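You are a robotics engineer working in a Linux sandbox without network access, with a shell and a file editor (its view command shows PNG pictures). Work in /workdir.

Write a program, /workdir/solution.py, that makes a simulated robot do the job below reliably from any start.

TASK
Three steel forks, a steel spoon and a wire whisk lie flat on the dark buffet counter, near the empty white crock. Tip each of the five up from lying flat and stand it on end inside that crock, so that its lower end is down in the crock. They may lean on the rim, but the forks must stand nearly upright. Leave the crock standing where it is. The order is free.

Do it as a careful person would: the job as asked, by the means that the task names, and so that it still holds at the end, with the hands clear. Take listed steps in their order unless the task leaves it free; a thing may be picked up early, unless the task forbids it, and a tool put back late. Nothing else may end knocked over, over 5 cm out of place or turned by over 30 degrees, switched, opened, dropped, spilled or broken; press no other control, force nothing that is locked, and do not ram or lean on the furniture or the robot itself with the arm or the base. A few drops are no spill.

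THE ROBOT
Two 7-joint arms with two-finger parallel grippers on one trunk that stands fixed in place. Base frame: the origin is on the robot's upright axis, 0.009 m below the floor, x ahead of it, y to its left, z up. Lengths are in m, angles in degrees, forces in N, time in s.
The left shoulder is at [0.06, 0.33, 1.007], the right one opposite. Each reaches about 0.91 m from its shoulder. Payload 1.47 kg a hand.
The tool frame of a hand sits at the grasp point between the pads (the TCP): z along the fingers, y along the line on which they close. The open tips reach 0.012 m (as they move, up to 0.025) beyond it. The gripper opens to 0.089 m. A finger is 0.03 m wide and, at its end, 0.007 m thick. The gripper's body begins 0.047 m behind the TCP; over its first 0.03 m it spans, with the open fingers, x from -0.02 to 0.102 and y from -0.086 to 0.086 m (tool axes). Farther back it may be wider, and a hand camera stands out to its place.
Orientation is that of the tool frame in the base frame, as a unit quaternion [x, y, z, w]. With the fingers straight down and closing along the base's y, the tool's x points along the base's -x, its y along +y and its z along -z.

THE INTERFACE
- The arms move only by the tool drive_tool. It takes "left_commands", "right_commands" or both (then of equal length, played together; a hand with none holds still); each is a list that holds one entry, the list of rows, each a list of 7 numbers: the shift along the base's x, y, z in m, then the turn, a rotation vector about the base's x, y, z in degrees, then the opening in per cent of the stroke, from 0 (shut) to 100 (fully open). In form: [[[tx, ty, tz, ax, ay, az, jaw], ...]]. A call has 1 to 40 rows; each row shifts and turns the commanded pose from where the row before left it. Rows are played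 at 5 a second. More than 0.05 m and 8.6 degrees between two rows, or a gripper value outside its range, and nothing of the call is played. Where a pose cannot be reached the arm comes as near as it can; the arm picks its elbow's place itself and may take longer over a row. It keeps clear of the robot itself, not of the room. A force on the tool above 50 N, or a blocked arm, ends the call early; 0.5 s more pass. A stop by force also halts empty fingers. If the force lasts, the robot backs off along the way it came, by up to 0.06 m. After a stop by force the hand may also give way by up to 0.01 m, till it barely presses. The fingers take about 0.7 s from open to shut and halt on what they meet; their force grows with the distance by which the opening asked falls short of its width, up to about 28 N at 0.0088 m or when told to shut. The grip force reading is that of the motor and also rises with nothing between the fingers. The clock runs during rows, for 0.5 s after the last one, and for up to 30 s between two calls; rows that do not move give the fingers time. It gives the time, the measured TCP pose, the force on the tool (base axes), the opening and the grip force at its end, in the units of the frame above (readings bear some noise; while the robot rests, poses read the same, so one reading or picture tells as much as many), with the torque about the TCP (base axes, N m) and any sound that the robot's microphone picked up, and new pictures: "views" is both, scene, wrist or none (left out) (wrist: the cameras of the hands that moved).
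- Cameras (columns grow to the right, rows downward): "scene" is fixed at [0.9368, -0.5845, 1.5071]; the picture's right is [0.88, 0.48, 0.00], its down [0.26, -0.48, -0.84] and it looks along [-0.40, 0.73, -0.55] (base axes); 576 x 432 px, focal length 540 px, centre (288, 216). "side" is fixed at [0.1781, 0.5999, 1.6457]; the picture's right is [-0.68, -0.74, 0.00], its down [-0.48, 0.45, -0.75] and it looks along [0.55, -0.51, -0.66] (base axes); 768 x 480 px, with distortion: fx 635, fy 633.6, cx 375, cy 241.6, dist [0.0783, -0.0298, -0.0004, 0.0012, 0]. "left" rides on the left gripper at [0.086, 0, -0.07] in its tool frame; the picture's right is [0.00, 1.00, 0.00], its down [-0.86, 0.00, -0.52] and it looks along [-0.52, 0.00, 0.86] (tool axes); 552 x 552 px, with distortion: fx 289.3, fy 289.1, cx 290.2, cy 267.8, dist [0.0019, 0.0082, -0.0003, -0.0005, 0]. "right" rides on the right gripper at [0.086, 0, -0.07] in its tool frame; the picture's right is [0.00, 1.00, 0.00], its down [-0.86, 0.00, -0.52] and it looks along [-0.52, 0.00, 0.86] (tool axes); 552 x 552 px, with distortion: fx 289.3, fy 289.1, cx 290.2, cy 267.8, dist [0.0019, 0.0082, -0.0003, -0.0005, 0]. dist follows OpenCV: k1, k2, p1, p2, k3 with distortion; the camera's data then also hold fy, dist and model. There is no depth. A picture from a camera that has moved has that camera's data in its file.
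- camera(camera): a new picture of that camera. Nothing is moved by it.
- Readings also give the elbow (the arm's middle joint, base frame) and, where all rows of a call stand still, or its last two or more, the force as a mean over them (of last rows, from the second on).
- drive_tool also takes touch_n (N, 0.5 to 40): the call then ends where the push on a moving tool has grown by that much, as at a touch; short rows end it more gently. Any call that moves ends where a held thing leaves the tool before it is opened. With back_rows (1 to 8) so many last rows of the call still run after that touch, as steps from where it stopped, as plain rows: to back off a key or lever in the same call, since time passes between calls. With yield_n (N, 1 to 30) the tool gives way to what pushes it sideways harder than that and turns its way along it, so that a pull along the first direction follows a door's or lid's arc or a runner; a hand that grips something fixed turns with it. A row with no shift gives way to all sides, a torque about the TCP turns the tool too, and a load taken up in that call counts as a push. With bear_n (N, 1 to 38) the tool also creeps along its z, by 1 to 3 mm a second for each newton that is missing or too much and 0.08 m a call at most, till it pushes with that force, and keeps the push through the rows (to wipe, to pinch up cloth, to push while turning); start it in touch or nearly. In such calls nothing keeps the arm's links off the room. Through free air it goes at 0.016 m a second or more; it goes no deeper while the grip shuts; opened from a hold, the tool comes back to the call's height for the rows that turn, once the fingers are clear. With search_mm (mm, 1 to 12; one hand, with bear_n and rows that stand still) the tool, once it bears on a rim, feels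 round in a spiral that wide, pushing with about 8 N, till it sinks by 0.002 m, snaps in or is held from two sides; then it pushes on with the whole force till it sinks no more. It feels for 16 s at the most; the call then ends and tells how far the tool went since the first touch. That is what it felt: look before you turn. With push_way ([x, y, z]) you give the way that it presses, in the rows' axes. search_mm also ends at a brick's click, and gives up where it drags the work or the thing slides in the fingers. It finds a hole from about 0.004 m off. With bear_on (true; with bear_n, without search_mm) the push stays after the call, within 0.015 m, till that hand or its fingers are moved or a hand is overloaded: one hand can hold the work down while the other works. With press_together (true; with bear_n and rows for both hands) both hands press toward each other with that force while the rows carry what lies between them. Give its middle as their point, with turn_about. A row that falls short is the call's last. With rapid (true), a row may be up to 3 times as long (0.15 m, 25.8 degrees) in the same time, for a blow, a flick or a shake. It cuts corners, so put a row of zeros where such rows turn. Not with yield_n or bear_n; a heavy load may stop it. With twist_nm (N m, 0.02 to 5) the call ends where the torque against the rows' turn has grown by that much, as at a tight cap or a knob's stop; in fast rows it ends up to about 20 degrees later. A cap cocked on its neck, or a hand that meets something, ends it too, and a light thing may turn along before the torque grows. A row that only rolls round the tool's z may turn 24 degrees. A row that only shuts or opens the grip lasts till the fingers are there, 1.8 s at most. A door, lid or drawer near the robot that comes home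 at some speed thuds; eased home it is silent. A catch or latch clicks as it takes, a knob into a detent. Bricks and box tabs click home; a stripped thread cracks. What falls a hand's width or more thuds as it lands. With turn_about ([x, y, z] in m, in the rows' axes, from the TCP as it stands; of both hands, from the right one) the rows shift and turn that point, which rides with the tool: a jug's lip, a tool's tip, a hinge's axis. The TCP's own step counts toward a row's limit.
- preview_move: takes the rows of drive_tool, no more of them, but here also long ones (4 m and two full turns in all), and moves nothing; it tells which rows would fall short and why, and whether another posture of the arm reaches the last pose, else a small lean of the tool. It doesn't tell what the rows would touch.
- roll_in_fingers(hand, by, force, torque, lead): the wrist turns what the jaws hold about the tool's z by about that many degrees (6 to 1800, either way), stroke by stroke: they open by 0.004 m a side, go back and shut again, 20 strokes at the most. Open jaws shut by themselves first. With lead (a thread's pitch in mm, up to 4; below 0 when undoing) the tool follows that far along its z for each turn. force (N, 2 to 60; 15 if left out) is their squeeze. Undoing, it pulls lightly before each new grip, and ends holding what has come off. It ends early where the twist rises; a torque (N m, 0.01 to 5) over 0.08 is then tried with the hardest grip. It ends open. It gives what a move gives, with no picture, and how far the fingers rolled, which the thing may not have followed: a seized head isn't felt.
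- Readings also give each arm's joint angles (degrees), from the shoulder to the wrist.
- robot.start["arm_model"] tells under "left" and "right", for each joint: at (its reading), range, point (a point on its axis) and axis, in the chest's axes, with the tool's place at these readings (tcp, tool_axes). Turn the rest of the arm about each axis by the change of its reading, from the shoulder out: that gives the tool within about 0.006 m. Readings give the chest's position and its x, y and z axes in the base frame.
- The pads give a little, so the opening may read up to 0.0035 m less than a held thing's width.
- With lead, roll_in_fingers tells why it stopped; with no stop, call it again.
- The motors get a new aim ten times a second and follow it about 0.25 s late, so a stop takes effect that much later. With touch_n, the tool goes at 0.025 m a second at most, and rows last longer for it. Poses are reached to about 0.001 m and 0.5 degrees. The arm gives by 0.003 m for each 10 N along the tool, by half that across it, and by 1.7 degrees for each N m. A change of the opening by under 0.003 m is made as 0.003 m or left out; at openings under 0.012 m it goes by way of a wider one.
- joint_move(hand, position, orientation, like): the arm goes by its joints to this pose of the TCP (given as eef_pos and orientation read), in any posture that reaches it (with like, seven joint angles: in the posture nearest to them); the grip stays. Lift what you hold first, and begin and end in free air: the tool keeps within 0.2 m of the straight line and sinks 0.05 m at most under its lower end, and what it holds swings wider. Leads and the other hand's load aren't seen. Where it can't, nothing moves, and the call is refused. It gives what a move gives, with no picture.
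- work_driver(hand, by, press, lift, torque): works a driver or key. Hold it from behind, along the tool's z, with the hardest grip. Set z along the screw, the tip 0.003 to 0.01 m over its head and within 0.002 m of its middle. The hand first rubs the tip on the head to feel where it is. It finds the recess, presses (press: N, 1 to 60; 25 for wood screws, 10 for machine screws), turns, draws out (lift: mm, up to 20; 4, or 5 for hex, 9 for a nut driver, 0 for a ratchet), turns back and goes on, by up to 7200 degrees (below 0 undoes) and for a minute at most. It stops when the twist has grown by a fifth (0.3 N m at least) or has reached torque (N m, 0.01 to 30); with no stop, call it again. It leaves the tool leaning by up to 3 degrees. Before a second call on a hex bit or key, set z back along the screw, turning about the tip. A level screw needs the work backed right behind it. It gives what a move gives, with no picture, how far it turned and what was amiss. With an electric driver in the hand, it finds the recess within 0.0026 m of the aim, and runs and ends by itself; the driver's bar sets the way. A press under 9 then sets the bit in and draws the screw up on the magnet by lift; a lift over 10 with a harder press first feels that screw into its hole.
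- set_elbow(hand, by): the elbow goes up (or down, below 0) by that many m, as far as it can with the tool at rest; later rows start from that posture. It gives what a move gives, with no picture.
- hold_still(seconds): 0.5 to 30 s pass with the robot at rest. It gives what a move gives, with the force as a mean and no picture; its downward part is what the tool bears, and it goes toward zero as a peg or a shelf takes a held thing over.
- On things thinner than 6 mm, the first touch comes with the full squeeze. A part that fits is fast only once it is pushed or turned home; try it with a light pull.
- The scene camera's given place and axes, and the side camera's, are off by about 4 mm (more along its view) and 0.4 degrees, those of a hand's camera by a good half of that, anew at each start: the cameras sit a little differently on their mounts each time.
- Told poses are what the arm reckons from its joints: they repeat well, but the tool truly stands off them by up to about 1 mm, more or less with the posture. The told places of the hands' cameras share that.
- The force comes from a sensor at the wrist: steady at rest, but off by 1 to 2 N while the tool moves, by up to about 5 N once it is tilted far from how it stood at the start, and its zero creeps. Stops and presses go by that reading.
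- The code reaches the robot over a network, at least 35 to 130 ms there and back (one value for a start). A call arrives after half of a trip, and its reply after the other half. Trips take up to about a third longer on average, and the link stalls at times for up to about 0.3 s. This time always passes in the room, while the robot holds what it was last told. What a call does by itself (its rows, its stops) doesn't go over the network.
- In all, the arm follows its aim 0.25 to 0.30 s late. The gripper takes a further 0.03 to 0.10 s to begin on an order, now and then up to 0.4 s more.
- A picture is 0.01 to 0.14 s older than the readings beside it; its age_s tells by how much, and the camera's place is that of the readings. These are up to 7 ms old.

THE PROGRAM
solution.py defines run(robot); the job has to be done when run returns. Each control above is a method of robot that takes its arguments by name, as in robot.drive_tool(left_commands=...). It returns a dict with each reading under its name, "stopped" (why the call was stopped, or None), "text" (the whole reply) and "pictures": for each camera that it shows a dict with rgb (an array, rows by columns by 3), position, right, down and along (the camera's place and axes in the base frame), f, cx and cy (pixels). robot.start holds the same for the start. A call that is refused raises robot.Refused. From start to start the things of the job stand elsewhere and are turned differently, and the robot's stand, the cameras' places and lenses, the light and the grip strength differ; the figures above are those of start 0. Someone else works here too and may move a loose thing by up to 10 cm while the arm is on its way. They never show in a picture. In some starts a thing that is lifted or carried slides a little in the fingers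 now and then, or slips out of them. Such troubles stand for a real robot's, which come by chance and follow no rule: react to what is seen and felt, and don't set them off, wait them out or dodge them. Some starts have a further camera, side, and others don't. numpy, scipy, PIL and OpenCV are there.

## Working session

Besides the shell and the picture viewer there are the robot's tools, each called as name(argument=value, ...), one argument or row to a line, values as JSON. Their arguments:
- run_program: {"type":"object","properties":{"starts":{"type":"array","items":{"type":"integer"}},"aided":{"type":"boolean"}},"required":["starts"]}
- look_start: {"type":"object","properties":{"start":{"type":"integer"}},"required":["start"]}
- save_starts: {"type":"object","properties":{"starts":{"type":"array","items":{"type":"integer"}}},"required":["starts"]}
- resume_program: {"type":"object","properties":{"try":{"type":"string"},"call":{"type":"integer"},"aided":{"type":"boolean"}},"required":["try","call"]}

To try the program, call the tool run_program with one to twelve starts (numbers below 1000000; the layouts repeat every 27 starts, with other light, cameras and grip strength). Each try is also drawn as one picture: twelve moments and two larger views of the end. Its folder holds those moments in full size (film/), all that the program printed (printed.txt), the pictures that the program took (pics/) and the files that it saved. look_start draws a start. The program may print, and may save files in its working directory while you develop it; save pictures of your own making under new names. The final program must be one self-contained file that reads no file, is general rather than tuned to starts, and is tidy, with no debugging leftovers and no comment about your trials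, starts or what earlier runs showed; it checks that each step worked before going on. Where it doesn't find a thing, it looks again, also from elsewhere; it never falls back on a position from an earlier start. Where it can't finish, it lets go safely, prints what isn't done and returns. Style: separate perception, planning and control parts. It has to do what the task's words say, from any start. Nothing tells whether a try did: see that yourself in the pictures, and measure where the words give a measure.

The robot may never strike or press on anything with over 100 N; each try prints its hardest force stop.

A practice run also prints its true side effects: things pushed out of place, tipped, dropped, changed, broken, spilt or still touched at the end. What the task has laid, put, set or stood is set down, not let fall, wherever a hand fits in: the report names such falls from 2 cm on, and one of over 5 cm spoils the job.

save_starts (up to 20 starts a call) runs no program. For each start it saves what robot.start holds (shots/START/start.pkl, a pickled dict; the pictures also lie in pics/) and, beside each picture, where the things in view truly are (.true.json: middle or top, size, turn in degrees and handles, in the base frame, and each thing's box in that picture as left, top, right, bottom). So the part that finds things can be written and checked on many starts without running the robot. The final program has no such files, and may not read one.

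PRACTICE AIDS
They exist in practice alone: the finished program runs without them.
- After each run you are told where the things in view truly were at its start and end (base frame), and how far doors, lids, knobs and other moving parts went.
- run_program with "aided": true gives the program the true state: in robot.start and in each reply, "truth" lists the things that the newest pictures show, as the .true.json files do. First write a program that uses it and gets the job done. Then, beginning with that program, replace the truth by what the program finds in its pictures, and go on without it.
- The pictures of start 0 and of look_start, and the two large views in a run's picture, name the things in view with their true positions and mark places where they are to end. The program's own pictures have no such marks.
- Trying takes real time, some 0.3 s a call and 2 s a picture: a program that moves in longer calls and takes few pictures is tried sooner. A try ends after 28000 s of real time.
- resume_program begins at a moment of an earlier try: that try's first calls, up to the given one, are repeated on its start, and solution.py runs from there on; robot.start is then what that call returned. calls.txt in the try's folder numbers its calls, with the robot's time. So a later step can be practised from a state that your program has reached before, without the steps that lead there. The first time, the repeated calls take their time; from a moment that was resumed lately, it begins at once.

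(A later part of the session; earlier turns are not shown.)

View /workdir/dev/m.png

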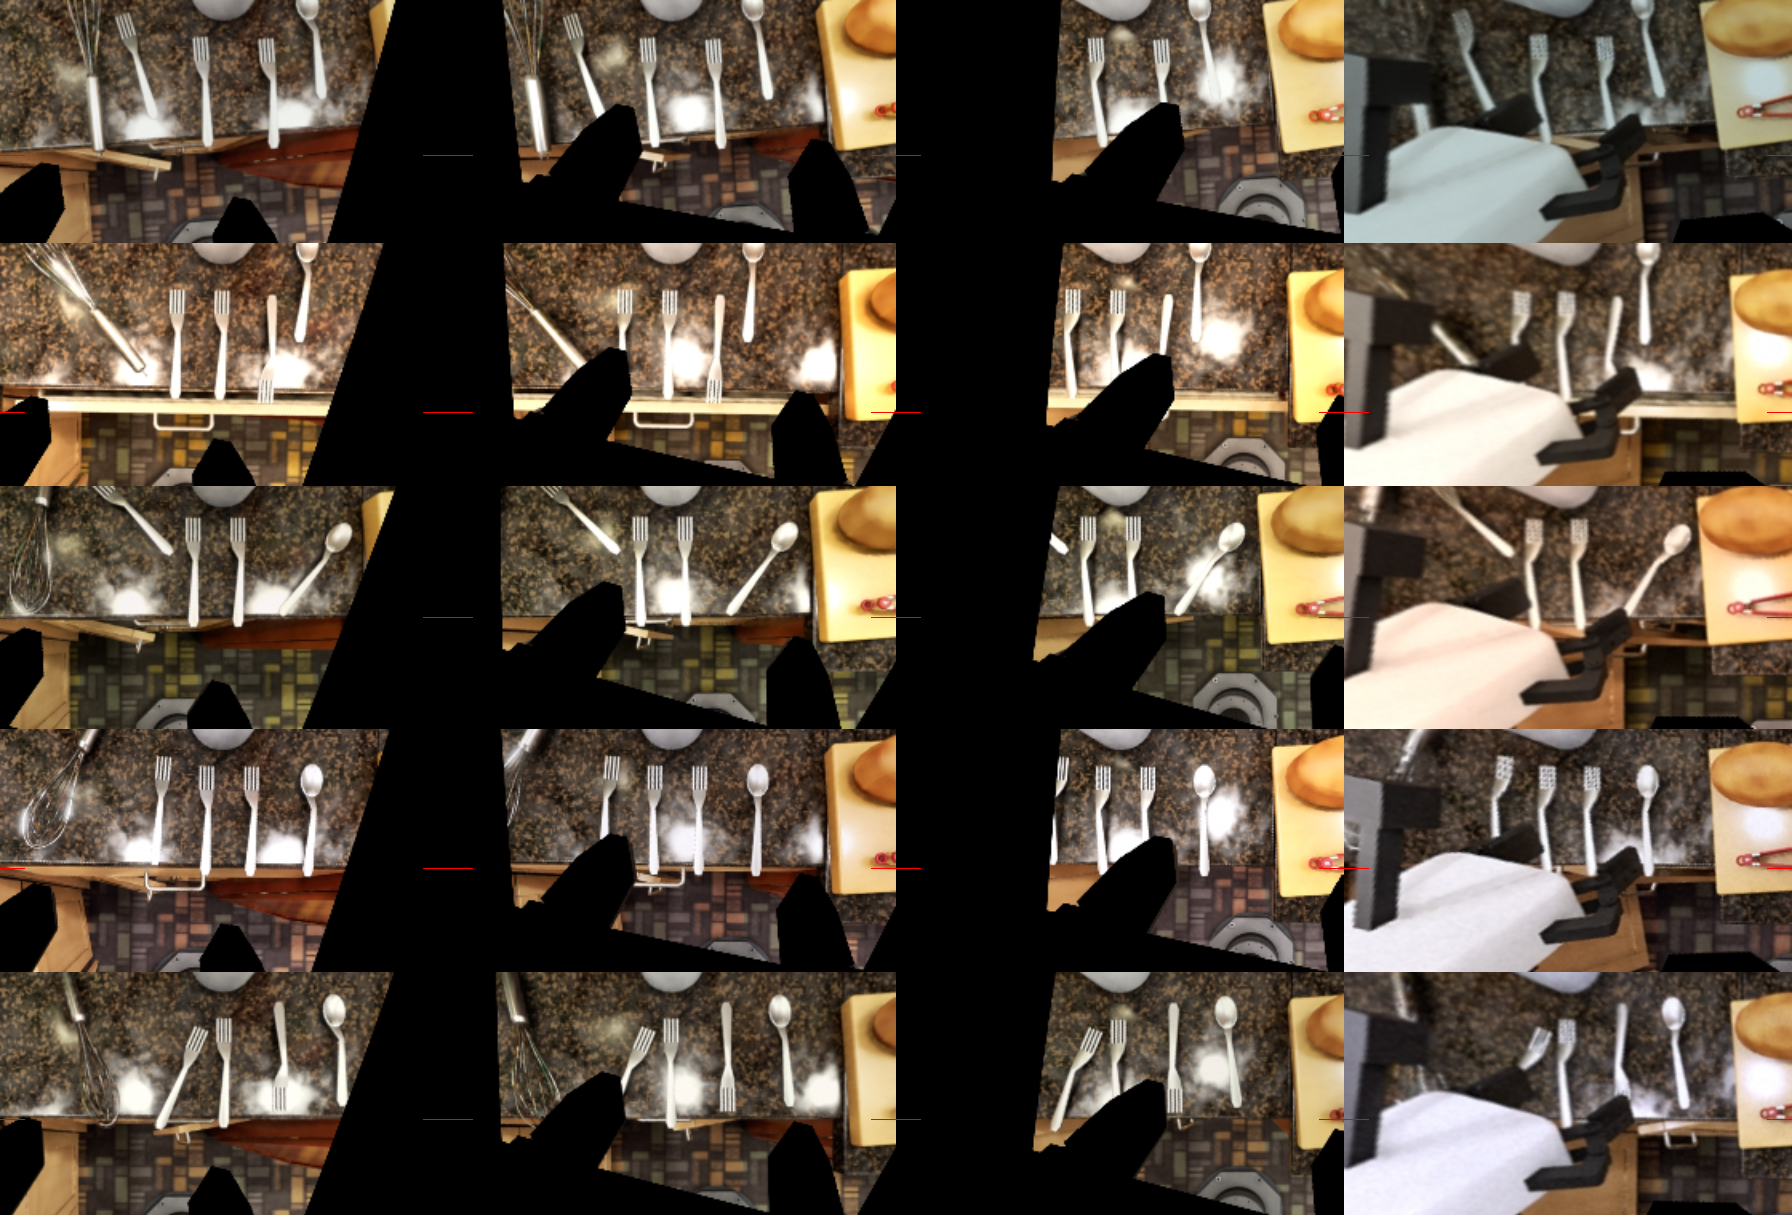

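```bash
cd /workdir && cat src/a_head.py src/b_see.py src/c_find.py
```

```text
"""Stands three forks, a spoon and a whisk on end in the cutlery crock.

One arm finds the things with its hand camera, takes each by the end nearest to it, tips it up
just over the counter and lowers it into the crock until it feels the bottom. The spoon and the
whisk lean on the far rim. The forks go in last, with their feet close to the near wall, which
keeps them nearly upright. Lengths are in m and angles in degrees, joint angles in radians.
"""
import copy
import itertools
from collections import Counter
from dataclasses import dataclass, replace

import cv2
import numpy as np
from scipy import ndimage
from scipy.interpolate import interp1d
from scipy.spatial.distance import cdist
from scipy.spatial.transform import Rotation as Rot, Slerp

# ======================================================================================
# Geometry and the shapes of the things
# ======================================================================================

UP = np.array([0.0, 0.0, 1.0])
CROCK_RADIUS, CROCK_BORE, CROCK_HEIGHT, CROCK_FLOOR = 0.0545, 0.049, 0.135, 0.004


def unit(v):
    return v / np.linalg.norm(v, axis=-1, keepdims=True)


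def level(heading):
    """The level unit vector(s) of that heading."""
    a = np.radians(heading)
    return np.stack([np.cos(a), np.sin(a), np.zeros_like(a)], -1)


def heading_of(v):
    return np.degrees(np.arctan2(v[..., 1], v[..., 0]))


def wrap(angle):
    return (angle + 180) % 360 - 180


def spin(axis, angle):
    return Rot.from_rotvec(np.multiply.outer(angle, axis), degrees=True).as_matrix()


def tool_turn(heading, tilt, roll=0.0):
    """Tool axes with the fingers tilted up from straight down; at roll 0 the camera is on top."""
    return spin(UP, heading) @ spin([0, 1, 0], -tilt) @ np.diag([1.0, -1, -1]) @ spin(UP, roll)


@dataclass
class Pose:
    place: np.ndarray
    turn: np.ndarray

    def __call__(self, points):
        return np.asarray(points) @ self.turn.T + self.place

    def __matmul__(self, other):
        return Pose(self(other.place), self.turn @ other.turn)

    def inverse(self):
        return Pose(-self.place @ self.turn, self.turn.T)

    def moved(self, shift):
        return Pose(self.place + shift, self.turn)

    def twist_to(self, other):
        return Rot.from_matrix(other.turn @ self.turn.T).as_rotvec(degrees=True)


@dataclass(eq=False)
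class Shape:
    """A utensil as it lies: x runs from the handle's end to the head, z is up from the counter."""
    name: str
    x: list
    half_widths: list
    heights: list

    def half_width(self, x):
        return np.interp(x, self.x, self.half_widths)

    def slope(self, x):
        return (self.half_width(x + 0.001) - self.half_width(x - 0.001)) / 0.002

    def spine(self, x):
        return np.stack([x, np.zeros_like(x), np.interp(x, self.x, self.heights)], -1)

    def stations(self, count):
        return np.linspace(self.x[0] + 0.002, self.x[-1] - 0.002, count)


FORK = Shape("fork", [-0.085, -0.076, 0.0155, 0.036, 0.052, 0.085],
             [0.0045, 0.0078, 0.004, 0.010, 0.0117, 0.0112],
             [0.002, 0.002, 0.0125, 0.0055, 0.0025, 0.003])
SPOON = Shape("spoon", [-0.083, -0.073, 0.018, 0.040, 0.047, 0.061, 0.073, 0.081, 0.083],
              [0.0045, 0.008, 0.004, 0.006, 0.0125, 0.0175, 0.0165, 0.0105, 0.007],
              [0.002, 0.003, 0.013, 0.0055, 0.007, 0.007, 0.007, 0.008, 0.008])
WHISK = Shape("whisk", [-0.144, -0.133, -0.019, -0.015, 0.020, 0.060, 0.085, 0.105, 0.125, 0.138, 0.144],
              [0.005, 0.010, 0.010, 0.005, 0.011, 0.022, 0.0265, 0.027, 0.021, 0.012, 0.002],
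              [0.009, 0.010, 0.018, 0.018, 0.020, 0.023, 0.025, 0.026, 0.028, 0.029, 0.029])
HANDLE_END = Shape("handle's end", [-0.018, -0.009, 0.018], [0.0045, 0.0078, 0.0067], [0.0, 0.0, 0.003])
WANTED = [SPOON, WHISK, FORK, FORK, FORK]  # in the order in which they go into the crock


@dataclass(eq=False)
class Utensil:
    shape: Shape
    pose: Pose
    score: float = 0.0

    def at(self, x):
        return self.pose(self.shape.spine(x))

    def spine(self, count=15):
        return self.at(self.shape.stations(count))

    def overlap(self, other):
        """The share of its length that runs within the other utensil."""
        gaps = np.linalg.norm(self.spine()[:, None] - other.spine(40), axis=2)
        return (gaps < other.shape.half_width(other.shape.stations(40)) + 0.005).any(1).mean()

# ======================================================================================
# Perception
# ======================================================================================

class View:
    """One picture with its camera. Steel and white glaze are bright in its darkest colour."""

    def __init__(self, picture, tool=None, opening=None):
        self.origin = np.array(picture["position"], float)
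        self.axes = np.array([picture[k] for k in ("right", "down", "along")], float)
        self.focal = np.array([picture["f"], picture.get("fy", picture["f"])])
        self.centre = np.array([picture["cx"], picture["cy"]]) - 0.5
        self.dist = picture.get("dist", np.zeros(5))
        rgb = picture["rgb"].astype(np.float32)
        darkest = rgb.min(2)
        white = rgb[darkest >= np.percentile(darkest, 95)].mean(0)
        self.shine, self.grey = (rgb / white).min(2), (rgb / white).mean(2)
        self.clear = np.ones(darkest.shape, np.uint8)
        if tool is not None:
            self.hide_gripper(tool, opening)
        self.blurred, self.streaks = {}, {}

    def project(self, points):
        local = (points - self.origin) @ self.axes.T
        x, y = np.clip(np.moveaxis(local[..., :2] / np.maximum(local[..., 2:], 1e-4), -1, 0), -1.3, 1.3)
        k1, k2, p1, p2, k3 = self.dist
        r = x * x + y * y
        gain = 1 + r * (k1 + r * (k2 + r * k3))
        bent = [x * gain + 2 * p1 * x * y + p2 * (r + 2 * x * x),
                y * gain + 2 * p2 * x * y + p1 * (r + 2 * y * y)]
        return np.stack(bent, -1) * self.focal + self.centre

    def hide(self, points):
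        """Leaves the outline round these points out of all later readings."""
        cv2.fillConvexPoly(self.clear, cv2.convexHull(self.project(points).round().astype(np.int32)), 0)
        self.blurred, self.streaks = {}, {}

    def hide_gripper(self, tool, opening):
        pad, tip = opening / 2, 0.026 - 1.6 * opening ** 2
        finger = [(pad, tip), (pad + 0.009, tip), (pad + 0.014, tip - 0.02), (pad + 0.014, -0.03), (pad, -0.03)]
        knuckle = [(pad, tip - 0.045), (pad + 0.017, tip - 0.045), (0.055 + pad / 2, -0.056), (pad, -0.06)]
        for side, part in itertools.product((-1, 1), (finger, knuckle)):
            self.hide(tool([(x, side * y, z) for x in (-0.016, 0.016) for y, z in part]))
        self.clear[int(self.project(tool([0.022, 0, -0.039]))[1]):] = 0

    def change_since(self, earlier, place):
        """This view with only what is new round that place shining."""
        corners = place + 0.05 * np.array([[-1, -1], [-1, 1], [1, 1], [1, -1]]) @ self.axes[:2]
        warp = cv2.getPerspectiveTransform(np.float32(earlier.project(corners)), np.float32(self.project(corners)))
        before = cv2.warpPerspective(earlier.shine, warp, self.shine.shape[::-1])
        change = copy.copy(self)
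        change.shine = 3 * np.abs(self.shine - self.shine.clip(cv2.erode(before, None), cv2.dilate(before, None)))
        change.blurred = {}
        return change

    def read(self, image, pixels):
        """The image's values at these pixels; NaN outside it."""
        flat = pixels.reshape(-1, 2)
        grid = np.pad(flat, ((0, -len(flat) % 1024), (0, 0))).astype(np.float32).reshape(-1, 1024, 2)
        values = cv2.remap(image, grid, None, cv2.INTER_LINEAR, borderValue=np.nan)
        return values.ravel()[:len(flat)].reshape(pixels.shape[:-1])

    def brightness(self, points, blur=0.7):
        """The shine at these places in the room; NaN where they are not seen."""
        if blur not in self.blurred:
            self.blurred[blur] = np.where(self.clear, cv2.GaussianBlur(self.shine, (0, 0), blur), np.nan)
        return self.read(self.blurred[blur], self.project(points))

    def grain(self, points, along, across, blur):
        """From 1 where the picture's streaks run along at these places, to -1 where they run across."""
        if blur not in self.streaks:
            rows, columns = np.gradient(np.log(cv2.GaussianBlur(self.grey, (0, 0), 0.7) + 0.05))
            self.streaks[blur] = [np.where(self.clear, cv2.GaussianBlur(product, (0, 0), blur), np.nan)
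                                  for product in (columns * columns, columns * rows, rows * rows)]
        pixels = self.project(points)
        xx, xy, yy = (self.read(image, pixels) for image in self.streaks[blur])
        changes = []
        for way in (along, across):
            x, y = np.moveaxis(self.project(points + 0.001 * way) - pixels, -1, 0)
            changes.append((xx + 2e-4) * x * x + 2 * xy * x * y + (yy + 2e-4) * y * y + 1e-12)
        return (changes[1] - changes[0]) / (changes[1] + changes[0])


def climb(score, guess, spread, rounds=10, count=160):
    """Cross-entropy search for the parameters of highest score; gives them and their score."""
    random = np.random.default_rng(0)
    best = mean = np.array(guess, float)
    cover = np.diag(np.square(spread))
    for _ in range(rounds):
        trials = np.vstack([best, random.multivariate_normal(mean, cover, count)])
        scores = score(trials)
        elite = trials[np.argsort(-scores)[:count // 8]]
        best, mean, cover = elite[0], elite.mean(0), 0.25 * cover + 0.75 * np.cov(elite.T)
    return best, scores.max()


def crock_contrast(view, bases, gap, count):
    """For each place of the crock's base: how well its white outline shows in the view."""
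    away = heading_of(bases - view.origin)[:, None]
    spread = np.linalg.norm((bases - view.origin)[:, :2], axis=1)[:, None]
    flank = 90 + np.degrees(np.arcsin(np.minimum(1, CROCK_RADIUS / spread)))
    share = np.concatenate([np.linspace(-1, 1, 2 * count), np.ones(count), -np.ones(count)])
    height = np.concatenate([np.ones(2 * count), np.tile(np.linspace(0.2, 0.9, count), 2)])
    outward = level(away + flank * share)
    points = bases[:, None] + CROCK_RADIUS * outward + CROCK_HEIGHT * height[:, None] * UP
    rim = slice(0, 2 * count)
    outward[:, rim] = unit(np.cross(points[:, rim] - view.origin, np.cross(UP, outward[:, rim])))
    step = view.brightness(points - gap * outward) - view.brightness(points + gap * outward)
    return np.nan_to_num(np.tanh(step / 0.4)).mean(1)


def find_crock(views):
    """Searches the space before the robot; gives the middle of the crock's base, or None."""
    bases = np.mgrid[0.4:1.1:0.01, -0.9:0.9:0.01, 0.76:0.95:0.015].reshape(3, -1).T
    ring = np.vstack([0.03 * level(np.arange(0, 360, 60)) + z * UP for z in (0.03, 0.07, 0.11)])
    bases = bases[sum(v.brightness(bases + 0.07 * UP, 2.0) > 0.4 for v in views) >= 2]
    if not len(bases):
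        return None

    def shown(bases, gap):
        return np.array([crock_contrast(v, bases, gap, 5) * (v.brightness(bases[:, None] + ring) > 0.35).mean(1)
                         for v in views])

    guess = bases[np.argmax(shown(bases, 0.012).sum(0))]
    base, _ = climb(lambda b: shown(b, 0.008).sum(0), guess, [0.008] * 3)
    return base if shown(base[None], 0.008).max() > 0.5 else None


def fit_crock(views, base, rise=1e-6):
    """Refines the crock's place, its height within about that rise; gives it and how well it shows."""
    for gap, spread in ((0.005, [0.01, 0.01, rise]), (0.0015, [0.003, 0.003, rise / 2])):
        base, score = climb(lambda b: sum(crock_contrast(v, b, gap, 15) for v in views), base, spread)
    return base, score / len(views)


def crock_shift(view, base):
    """How far the crock has been moved from where this camera saw it before."""
    near = base + np.mgrid[-0.12:0.12:0.006, -0.12:0.12:0.006, 0:1].reshape(3, -1).T
    place, score = fit_crock([view], near[crock_contrast(view, near, 0.005, 5).argmax()])
    clearer = score > max(0.33, crock_contrast(view, base[None], 0.0015, 15)[0] + 0.1)
    return place - base if clearer and np.linalg.norm(place - base) > 0.003 else np.zeros(3)

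CELL = 0.0025


def mean_seen(values, axis=0):
    return np.nansum(values, axis) / np.maximum(np.isfinite(values).sum(axis), 1)


def outline(shape, count):
    """Points on the edge of a fork or spoon, and the outward directions there."""
    x = shape.stations(count)
    points, outward = [], []
    for side in (-1, 1):
        points.append(shape.spine(x) + np.outer(shape.half_width(x), [0, side, 0]))
        outward.append(unit(np.outer(-shape.slope(x), [1, 0, 0]) + [0, side, 0]))
        end = side * shape.x[-1]
        points.append(shape.spine(end) + np.outer([-0.85, -0.28, 0.28, 0.85], [0, shape.half_width(end), 0]))
        outward.append(np.tile([side, 0, 0], (4, 1)))
    return np.vstack(points), np.vstack(outward)


def flatware_likeness(shape, views, places, turns, coarse):
    """For each pose: how clearly the outline shows as brighter than the ground."""
    points, outward = outline(shape, 30)
    gap, blur = (0.003, 1.5) if coarse else (0.001, 0.7)
    inner, outer = (places[:, None] + (points + g * outward) @ turns.transpose(0, 2, 1) for g in (-gap, gap))
    steps = np.array([np.log((v.brightness(inner, blur) + 0.1) / (v.brightness(outer, blur) + 0.1)) for v in views])
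    seen = np.maximum(np.isfinite(steps).any(0).sum(1), 0.7 * len(points))
    return mean_seen(np.tanh(steps / 0.6)).sum(1) / seen


def whisk_probes():
    """Stations along the whisk, offsets across it, the directions of the grain there, and weights."""
    def patch(x, shares, weight, fan=0, margin=0.0, angle=0.0):
        x, share = (a.ravel() for a in np.meshgrid(x, shares))
        return [x, share * (WHISK.half_width(x) + margin),
                angle + fan * np.degrees(np.arctan(share * WHISK.slope(x))), np.full(len(x), weight / len(x))]

    handle, wires = np.linspace(-0.127, -0.027, 10), np.linspace(-0.005, 0.14, 20)
    return np.hstack([patch(handle, [-0.9, -0.3, 0.3, 0.9], 0.4),
                      patch(handle, [-1, 1], -0.4, margin=0.008),
                      patch([-0.133, -0.018, 0.141], [-0.5, 0.5], 0.06, angle=90),
                      patch(wires, [-0.95, -0.6, 0.6, 0.95], 1.3, fan=1),
                      patch(wires, [-0.95, -0.6, 0.6, 0.95], -0.8, fan=-1),  # a straight edge does not fan out
                      patch(wires, [-1, 1], -0.5, fan=1, margin=0.008)])


def whisk_likeness(views, places, turns, coarse):
    """For each pose: how well the pictures' grain follows the handle and wires, and only them."""
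    x, offset, angle, weight = whisk_probes()
    cos, sin, _ = level(angle).T[..., None]
    spine, axis = places[:, None] + WHISK.spine(x) @ turns.transpose(0, 2, 1), turns[:, None, :, 0]
    grains = []
    for view in views:
        sideways = unit(np.cross(axis, places[:, None] - view.origin))
        grains.append(view.grain(spine + offset[:, None] * sideways, cos * axis + sin * sideways,
                                 cos * sideways - sin * axis, 3.0 if coarse else 1.5))
    return mean_seen(np.array(grains)) @ weight


def fit_utensil(guess, views, spread, pivot=0.0):
    """Refines a pose by shifts and turns of about that spread, in its own axes at that station."""
    shape, centre = guess.shape, guess.shape.spine(pivot)

    def poses(changes):
        turns = guess.pose.turn @ Rot.from_rotvec(changes[:, 3:], degrees=True).as_matrix()
        return guess.pose(centre + changes[:, :3]) - turns @ centre, turns

    def likeness(steps, coarse):
        if shape is WHISK:
            return whisk_likeness(views, *poses(steps * spread), coarse)
        return flatware_likeness(shape, views, *poses(steps * spread), coarse)

    best = np.zeros(6)
    for coarse, width in ((True, 1.0), (False, 0.3)):
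        best, _ = climb(lambda s: likeness(s, coarse) - 0.004 * (s ** 2).sum(1), best, [width] * 6, 7)
    places, turns = poses(best[None] * spread)
    return Utensil(shape, Pose(places[0], turns[0]), likeness(best[None], shape is not WHISK)[0])


def scan(shape, grid, plans, probes, weights):
    """Slides and turns probes over plans of the counter; gives the poses of highest weighted sum."""
    half = int(np.abs(probes).max() / CELL) + 5
    axes = unit(np.array([grid[1, 0], grid[0, 1]]) - grid[0, 0])
    headings, scores = np.arange(0, 360, 4.0), []
    for heading in headings:
        cells = tuple((axes @ spin(UP, heading) @ probes.T / CELL).round().astype(int) + half)
        scores.append(0)
        for plan, weight in zip(plans, weights(heading)):
            kernel = np.zeros((2 * half + 1,) * 2, np.float32)
            np.add.at(kernel, cells, weight)
            scores[-1] += cv2.filter2D(plan.astype(np.float32), -1, kernel, borderType=cv2.BORDER_CONSTANT)
    top, which = np.max(scores, 0), np.argmax(scores, 0)
    peaks = sorted(zip(*np.nonzero(top == ndimage.maximum_filter(top, 7))), key=lambda cell: -top[cell])
    return distinct(Utensil(shape, Pose(grid[p], spin(UP, headings[which[p]])), top[p]) for p in peaks[:60])


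def distinct(utensils):
    """Of utensils that lie in one place, keeps the one that shows best."""
    kept = []
    for utensil in sorted(utensils, key=lambda u: -u.score):
        if all(utensil.overlap(other) < 0.35 for other in kept):
            kept.append(utensil)
    return kept


def plan_grid(middle, heading, near, far, half_width):
    """Places on the counter in rows across that heading."""
    return middle + np.moveaxis(np.mgrid[near:far:CELL, -half_width:half_width:CELL], 0, -1) @ spin(UP, heading).T[:2]


def plan_grain(views, grid):
    """The grain at these places, along the base's x and along its diagonal."""
    return [mean_seen(np.array([v.grain(grid, level(a), level(a + 90), 2.0) for v in views])) for a in (0.0, 45.0)]


def find_counter(views, crock):
    """The pose of the counter's front edge before the crock; its x points into the counter."""
    edges = []
    for heading in heading_of(crock) + np.arange(-36, 37, 1.5):
        grid = plan_grid(crock, heading, -0.4, -0.12, 0.3)[:, ::4]
        grains = [v.grain(grid, level(heading + 90), level(heading), 1.5) for v in views]
        streaks = np.nan_to_num(np.fmin.reduce(grains)).mean(1)
        edges.append((streaks.max(), Pose(grid[streaks.argmax()].mean(0), spin(UP, heading))))
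    return max(edges, key=lambda edge: edge[0])[1]


LYING = np.array([0.008, 0.003, 0.003, 0, 0, 3])


def search_grid(counter):
    return plan_grid(counter.place, heading_of(counter.turn[:, 0]), -0.06, 0.44, 0.55)


def on_counter(utensil, counter):
    return counter.inverse()(utensil.pose.place)[0] > 0.005


def find_flatware(views, counter):
    """What looks like a fork or spoon lying on the counter, the clearest first."""
    grid = search_grid(counter)
    dimmest = np.fmin.reduce([v.brightness(grid + 0.006 * UP) for v in views])  # glare is not in all views
    points, outward = outline(FORK, 30)
    seeds = scan(FORK, grid, [np.nan_to_num(np.log((dimmest + 0.1) / 0.3))],
                 np.vstack([points - 0.003 * outward, points + 0.005 * outward]),
                 lambda heading: [np.repeat([1, -1], len(points)) / len(points)])
    seeds = [seed for seed in seeds if seed.score > 0.3 and on_counter(seed, counter)][:7]
    return distinct(fit_utensil(Utensil(shape, seed.pose @ Pose(np.zeros(3), spin(UP, way))), views, LYING * 1.5)
                    for seed in seeds for shape in (FORK, SPOON) for way in (0, 180))


def find_whisk(views, counter):
    """What looks like the whisk lying on the counter, the clearest first."""
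    grid = search_grid(counter)
    x, offset, angle, weight = whisk_probes()
    seeds = scan(WHISK, grid, plan_grain(views, grid + 0.02 * UP), np.column_stack([x, offset, 0 * x]),
                 lambda heading: level(2 * (heading + angle)).T * weight)
    return distinct(fit_utensil(seed, views, LYING) for seed in seeds[:4] if on_counter(seed, counter))


def find_utensils(views, counter, known, missing):
    """Those of the missing utensils that lie on the counter; one that is known may show less clearly."""
    found = [fit_utensil(utensil, views, LYING) for utensil in known]
    for utensil in found:
        utensil.score += 0.12 * (utensil.score < 0.6)
    found += find_flatware(views, counter) + (find_whisk(views, counter) if WHISK in missing else [])
    whisks = distinct(u for u in found if u.shape is WHISK and u.score > 0.58)[:missing.count(WHISK)]
    flatware = distinct(u for u in found if u.shape is not WHISK and u.score > 0.6
                        and all(u.overlap(whisk) < 0.35 for whisk in whisks))
    for utensil in found:
        utensil.pose.place[2] = counter.place[2]
    return whisks + flatware[:len(missing) - missing.count(WHISK)]


def fit_hanging_whisk(whisk, views, station):
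    """The whisk as it hangs from the fingers at that station, where it may have swung."""
    pivot = WHISK.spine(station)
    guesses = [Utensil(WHISK, whisk.pose @ Pose(pivot - turn @ pivot, turn)) for turn in spin([0, 1, 0], [0, -10, -20, 8])]
    return max((fit_utensil(guess, views, np.array([0.004, 0.002, 0.002, 0, 4, 2]), station) for guess in guesses),
               key=lambda seen: seen.score - np.linalg.norm(whisk.pose.twist_to(seen.pose)) / 300)


def find_standing_whisk(views, crock):
    """The whisk as it leans anywhere on the crock's rim, or None."""
    bearing, lean = np.mgrid[0:360:6.0, 6:36:3.0].reshape(2, -1)
    turns = spin(UP, bearing) @ spin([0, 1, 0], lean - 86)
    reach = CROCK_BORE - WHISK.half_width(0) - CROCK_HEIGHT * np.tan(np.radians(lean))
    places = crock + CROCK_FLOOR * UP + reach[:, None] * level(bearing) - turns @ WHISK.spine(WHISK.x[0])
    seen = max((fit_utensil(Utensil(WHISK, Pose(places[i], turns[i])), views, np.array([0.002, 0.006, 0.006, 0, 4, 4]))
                for i in np.argsort(-whisk_likeness(views, places, turns, True))[:3]), key=lambda whisk: whisk.score)
    return seen if seen.score > 0.38 else None


def find_standing_flatware(expected, views, earlier):
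    """The fork or spoon, if a new handle's end shows over the rim where that pose puts it; else None."""
    end = expected.shape.spine(expected.shape.x[0]) - HANDLE_END.spine(HANDLE_END.x[0])
    guess = Utensil(HANDLE_END, expected.pose @ Pose(end, np.eye(3)))
    changes = [view.change_since(before, guess.pose.place) for view, before in zip(views, earlier)]
    score = fit_utensil(guess, changes, np.array([0.003, 0.006, 0.006, 15, 3, 3])).score
    return replace(expected, score=score) if score > 0.55 else None
```

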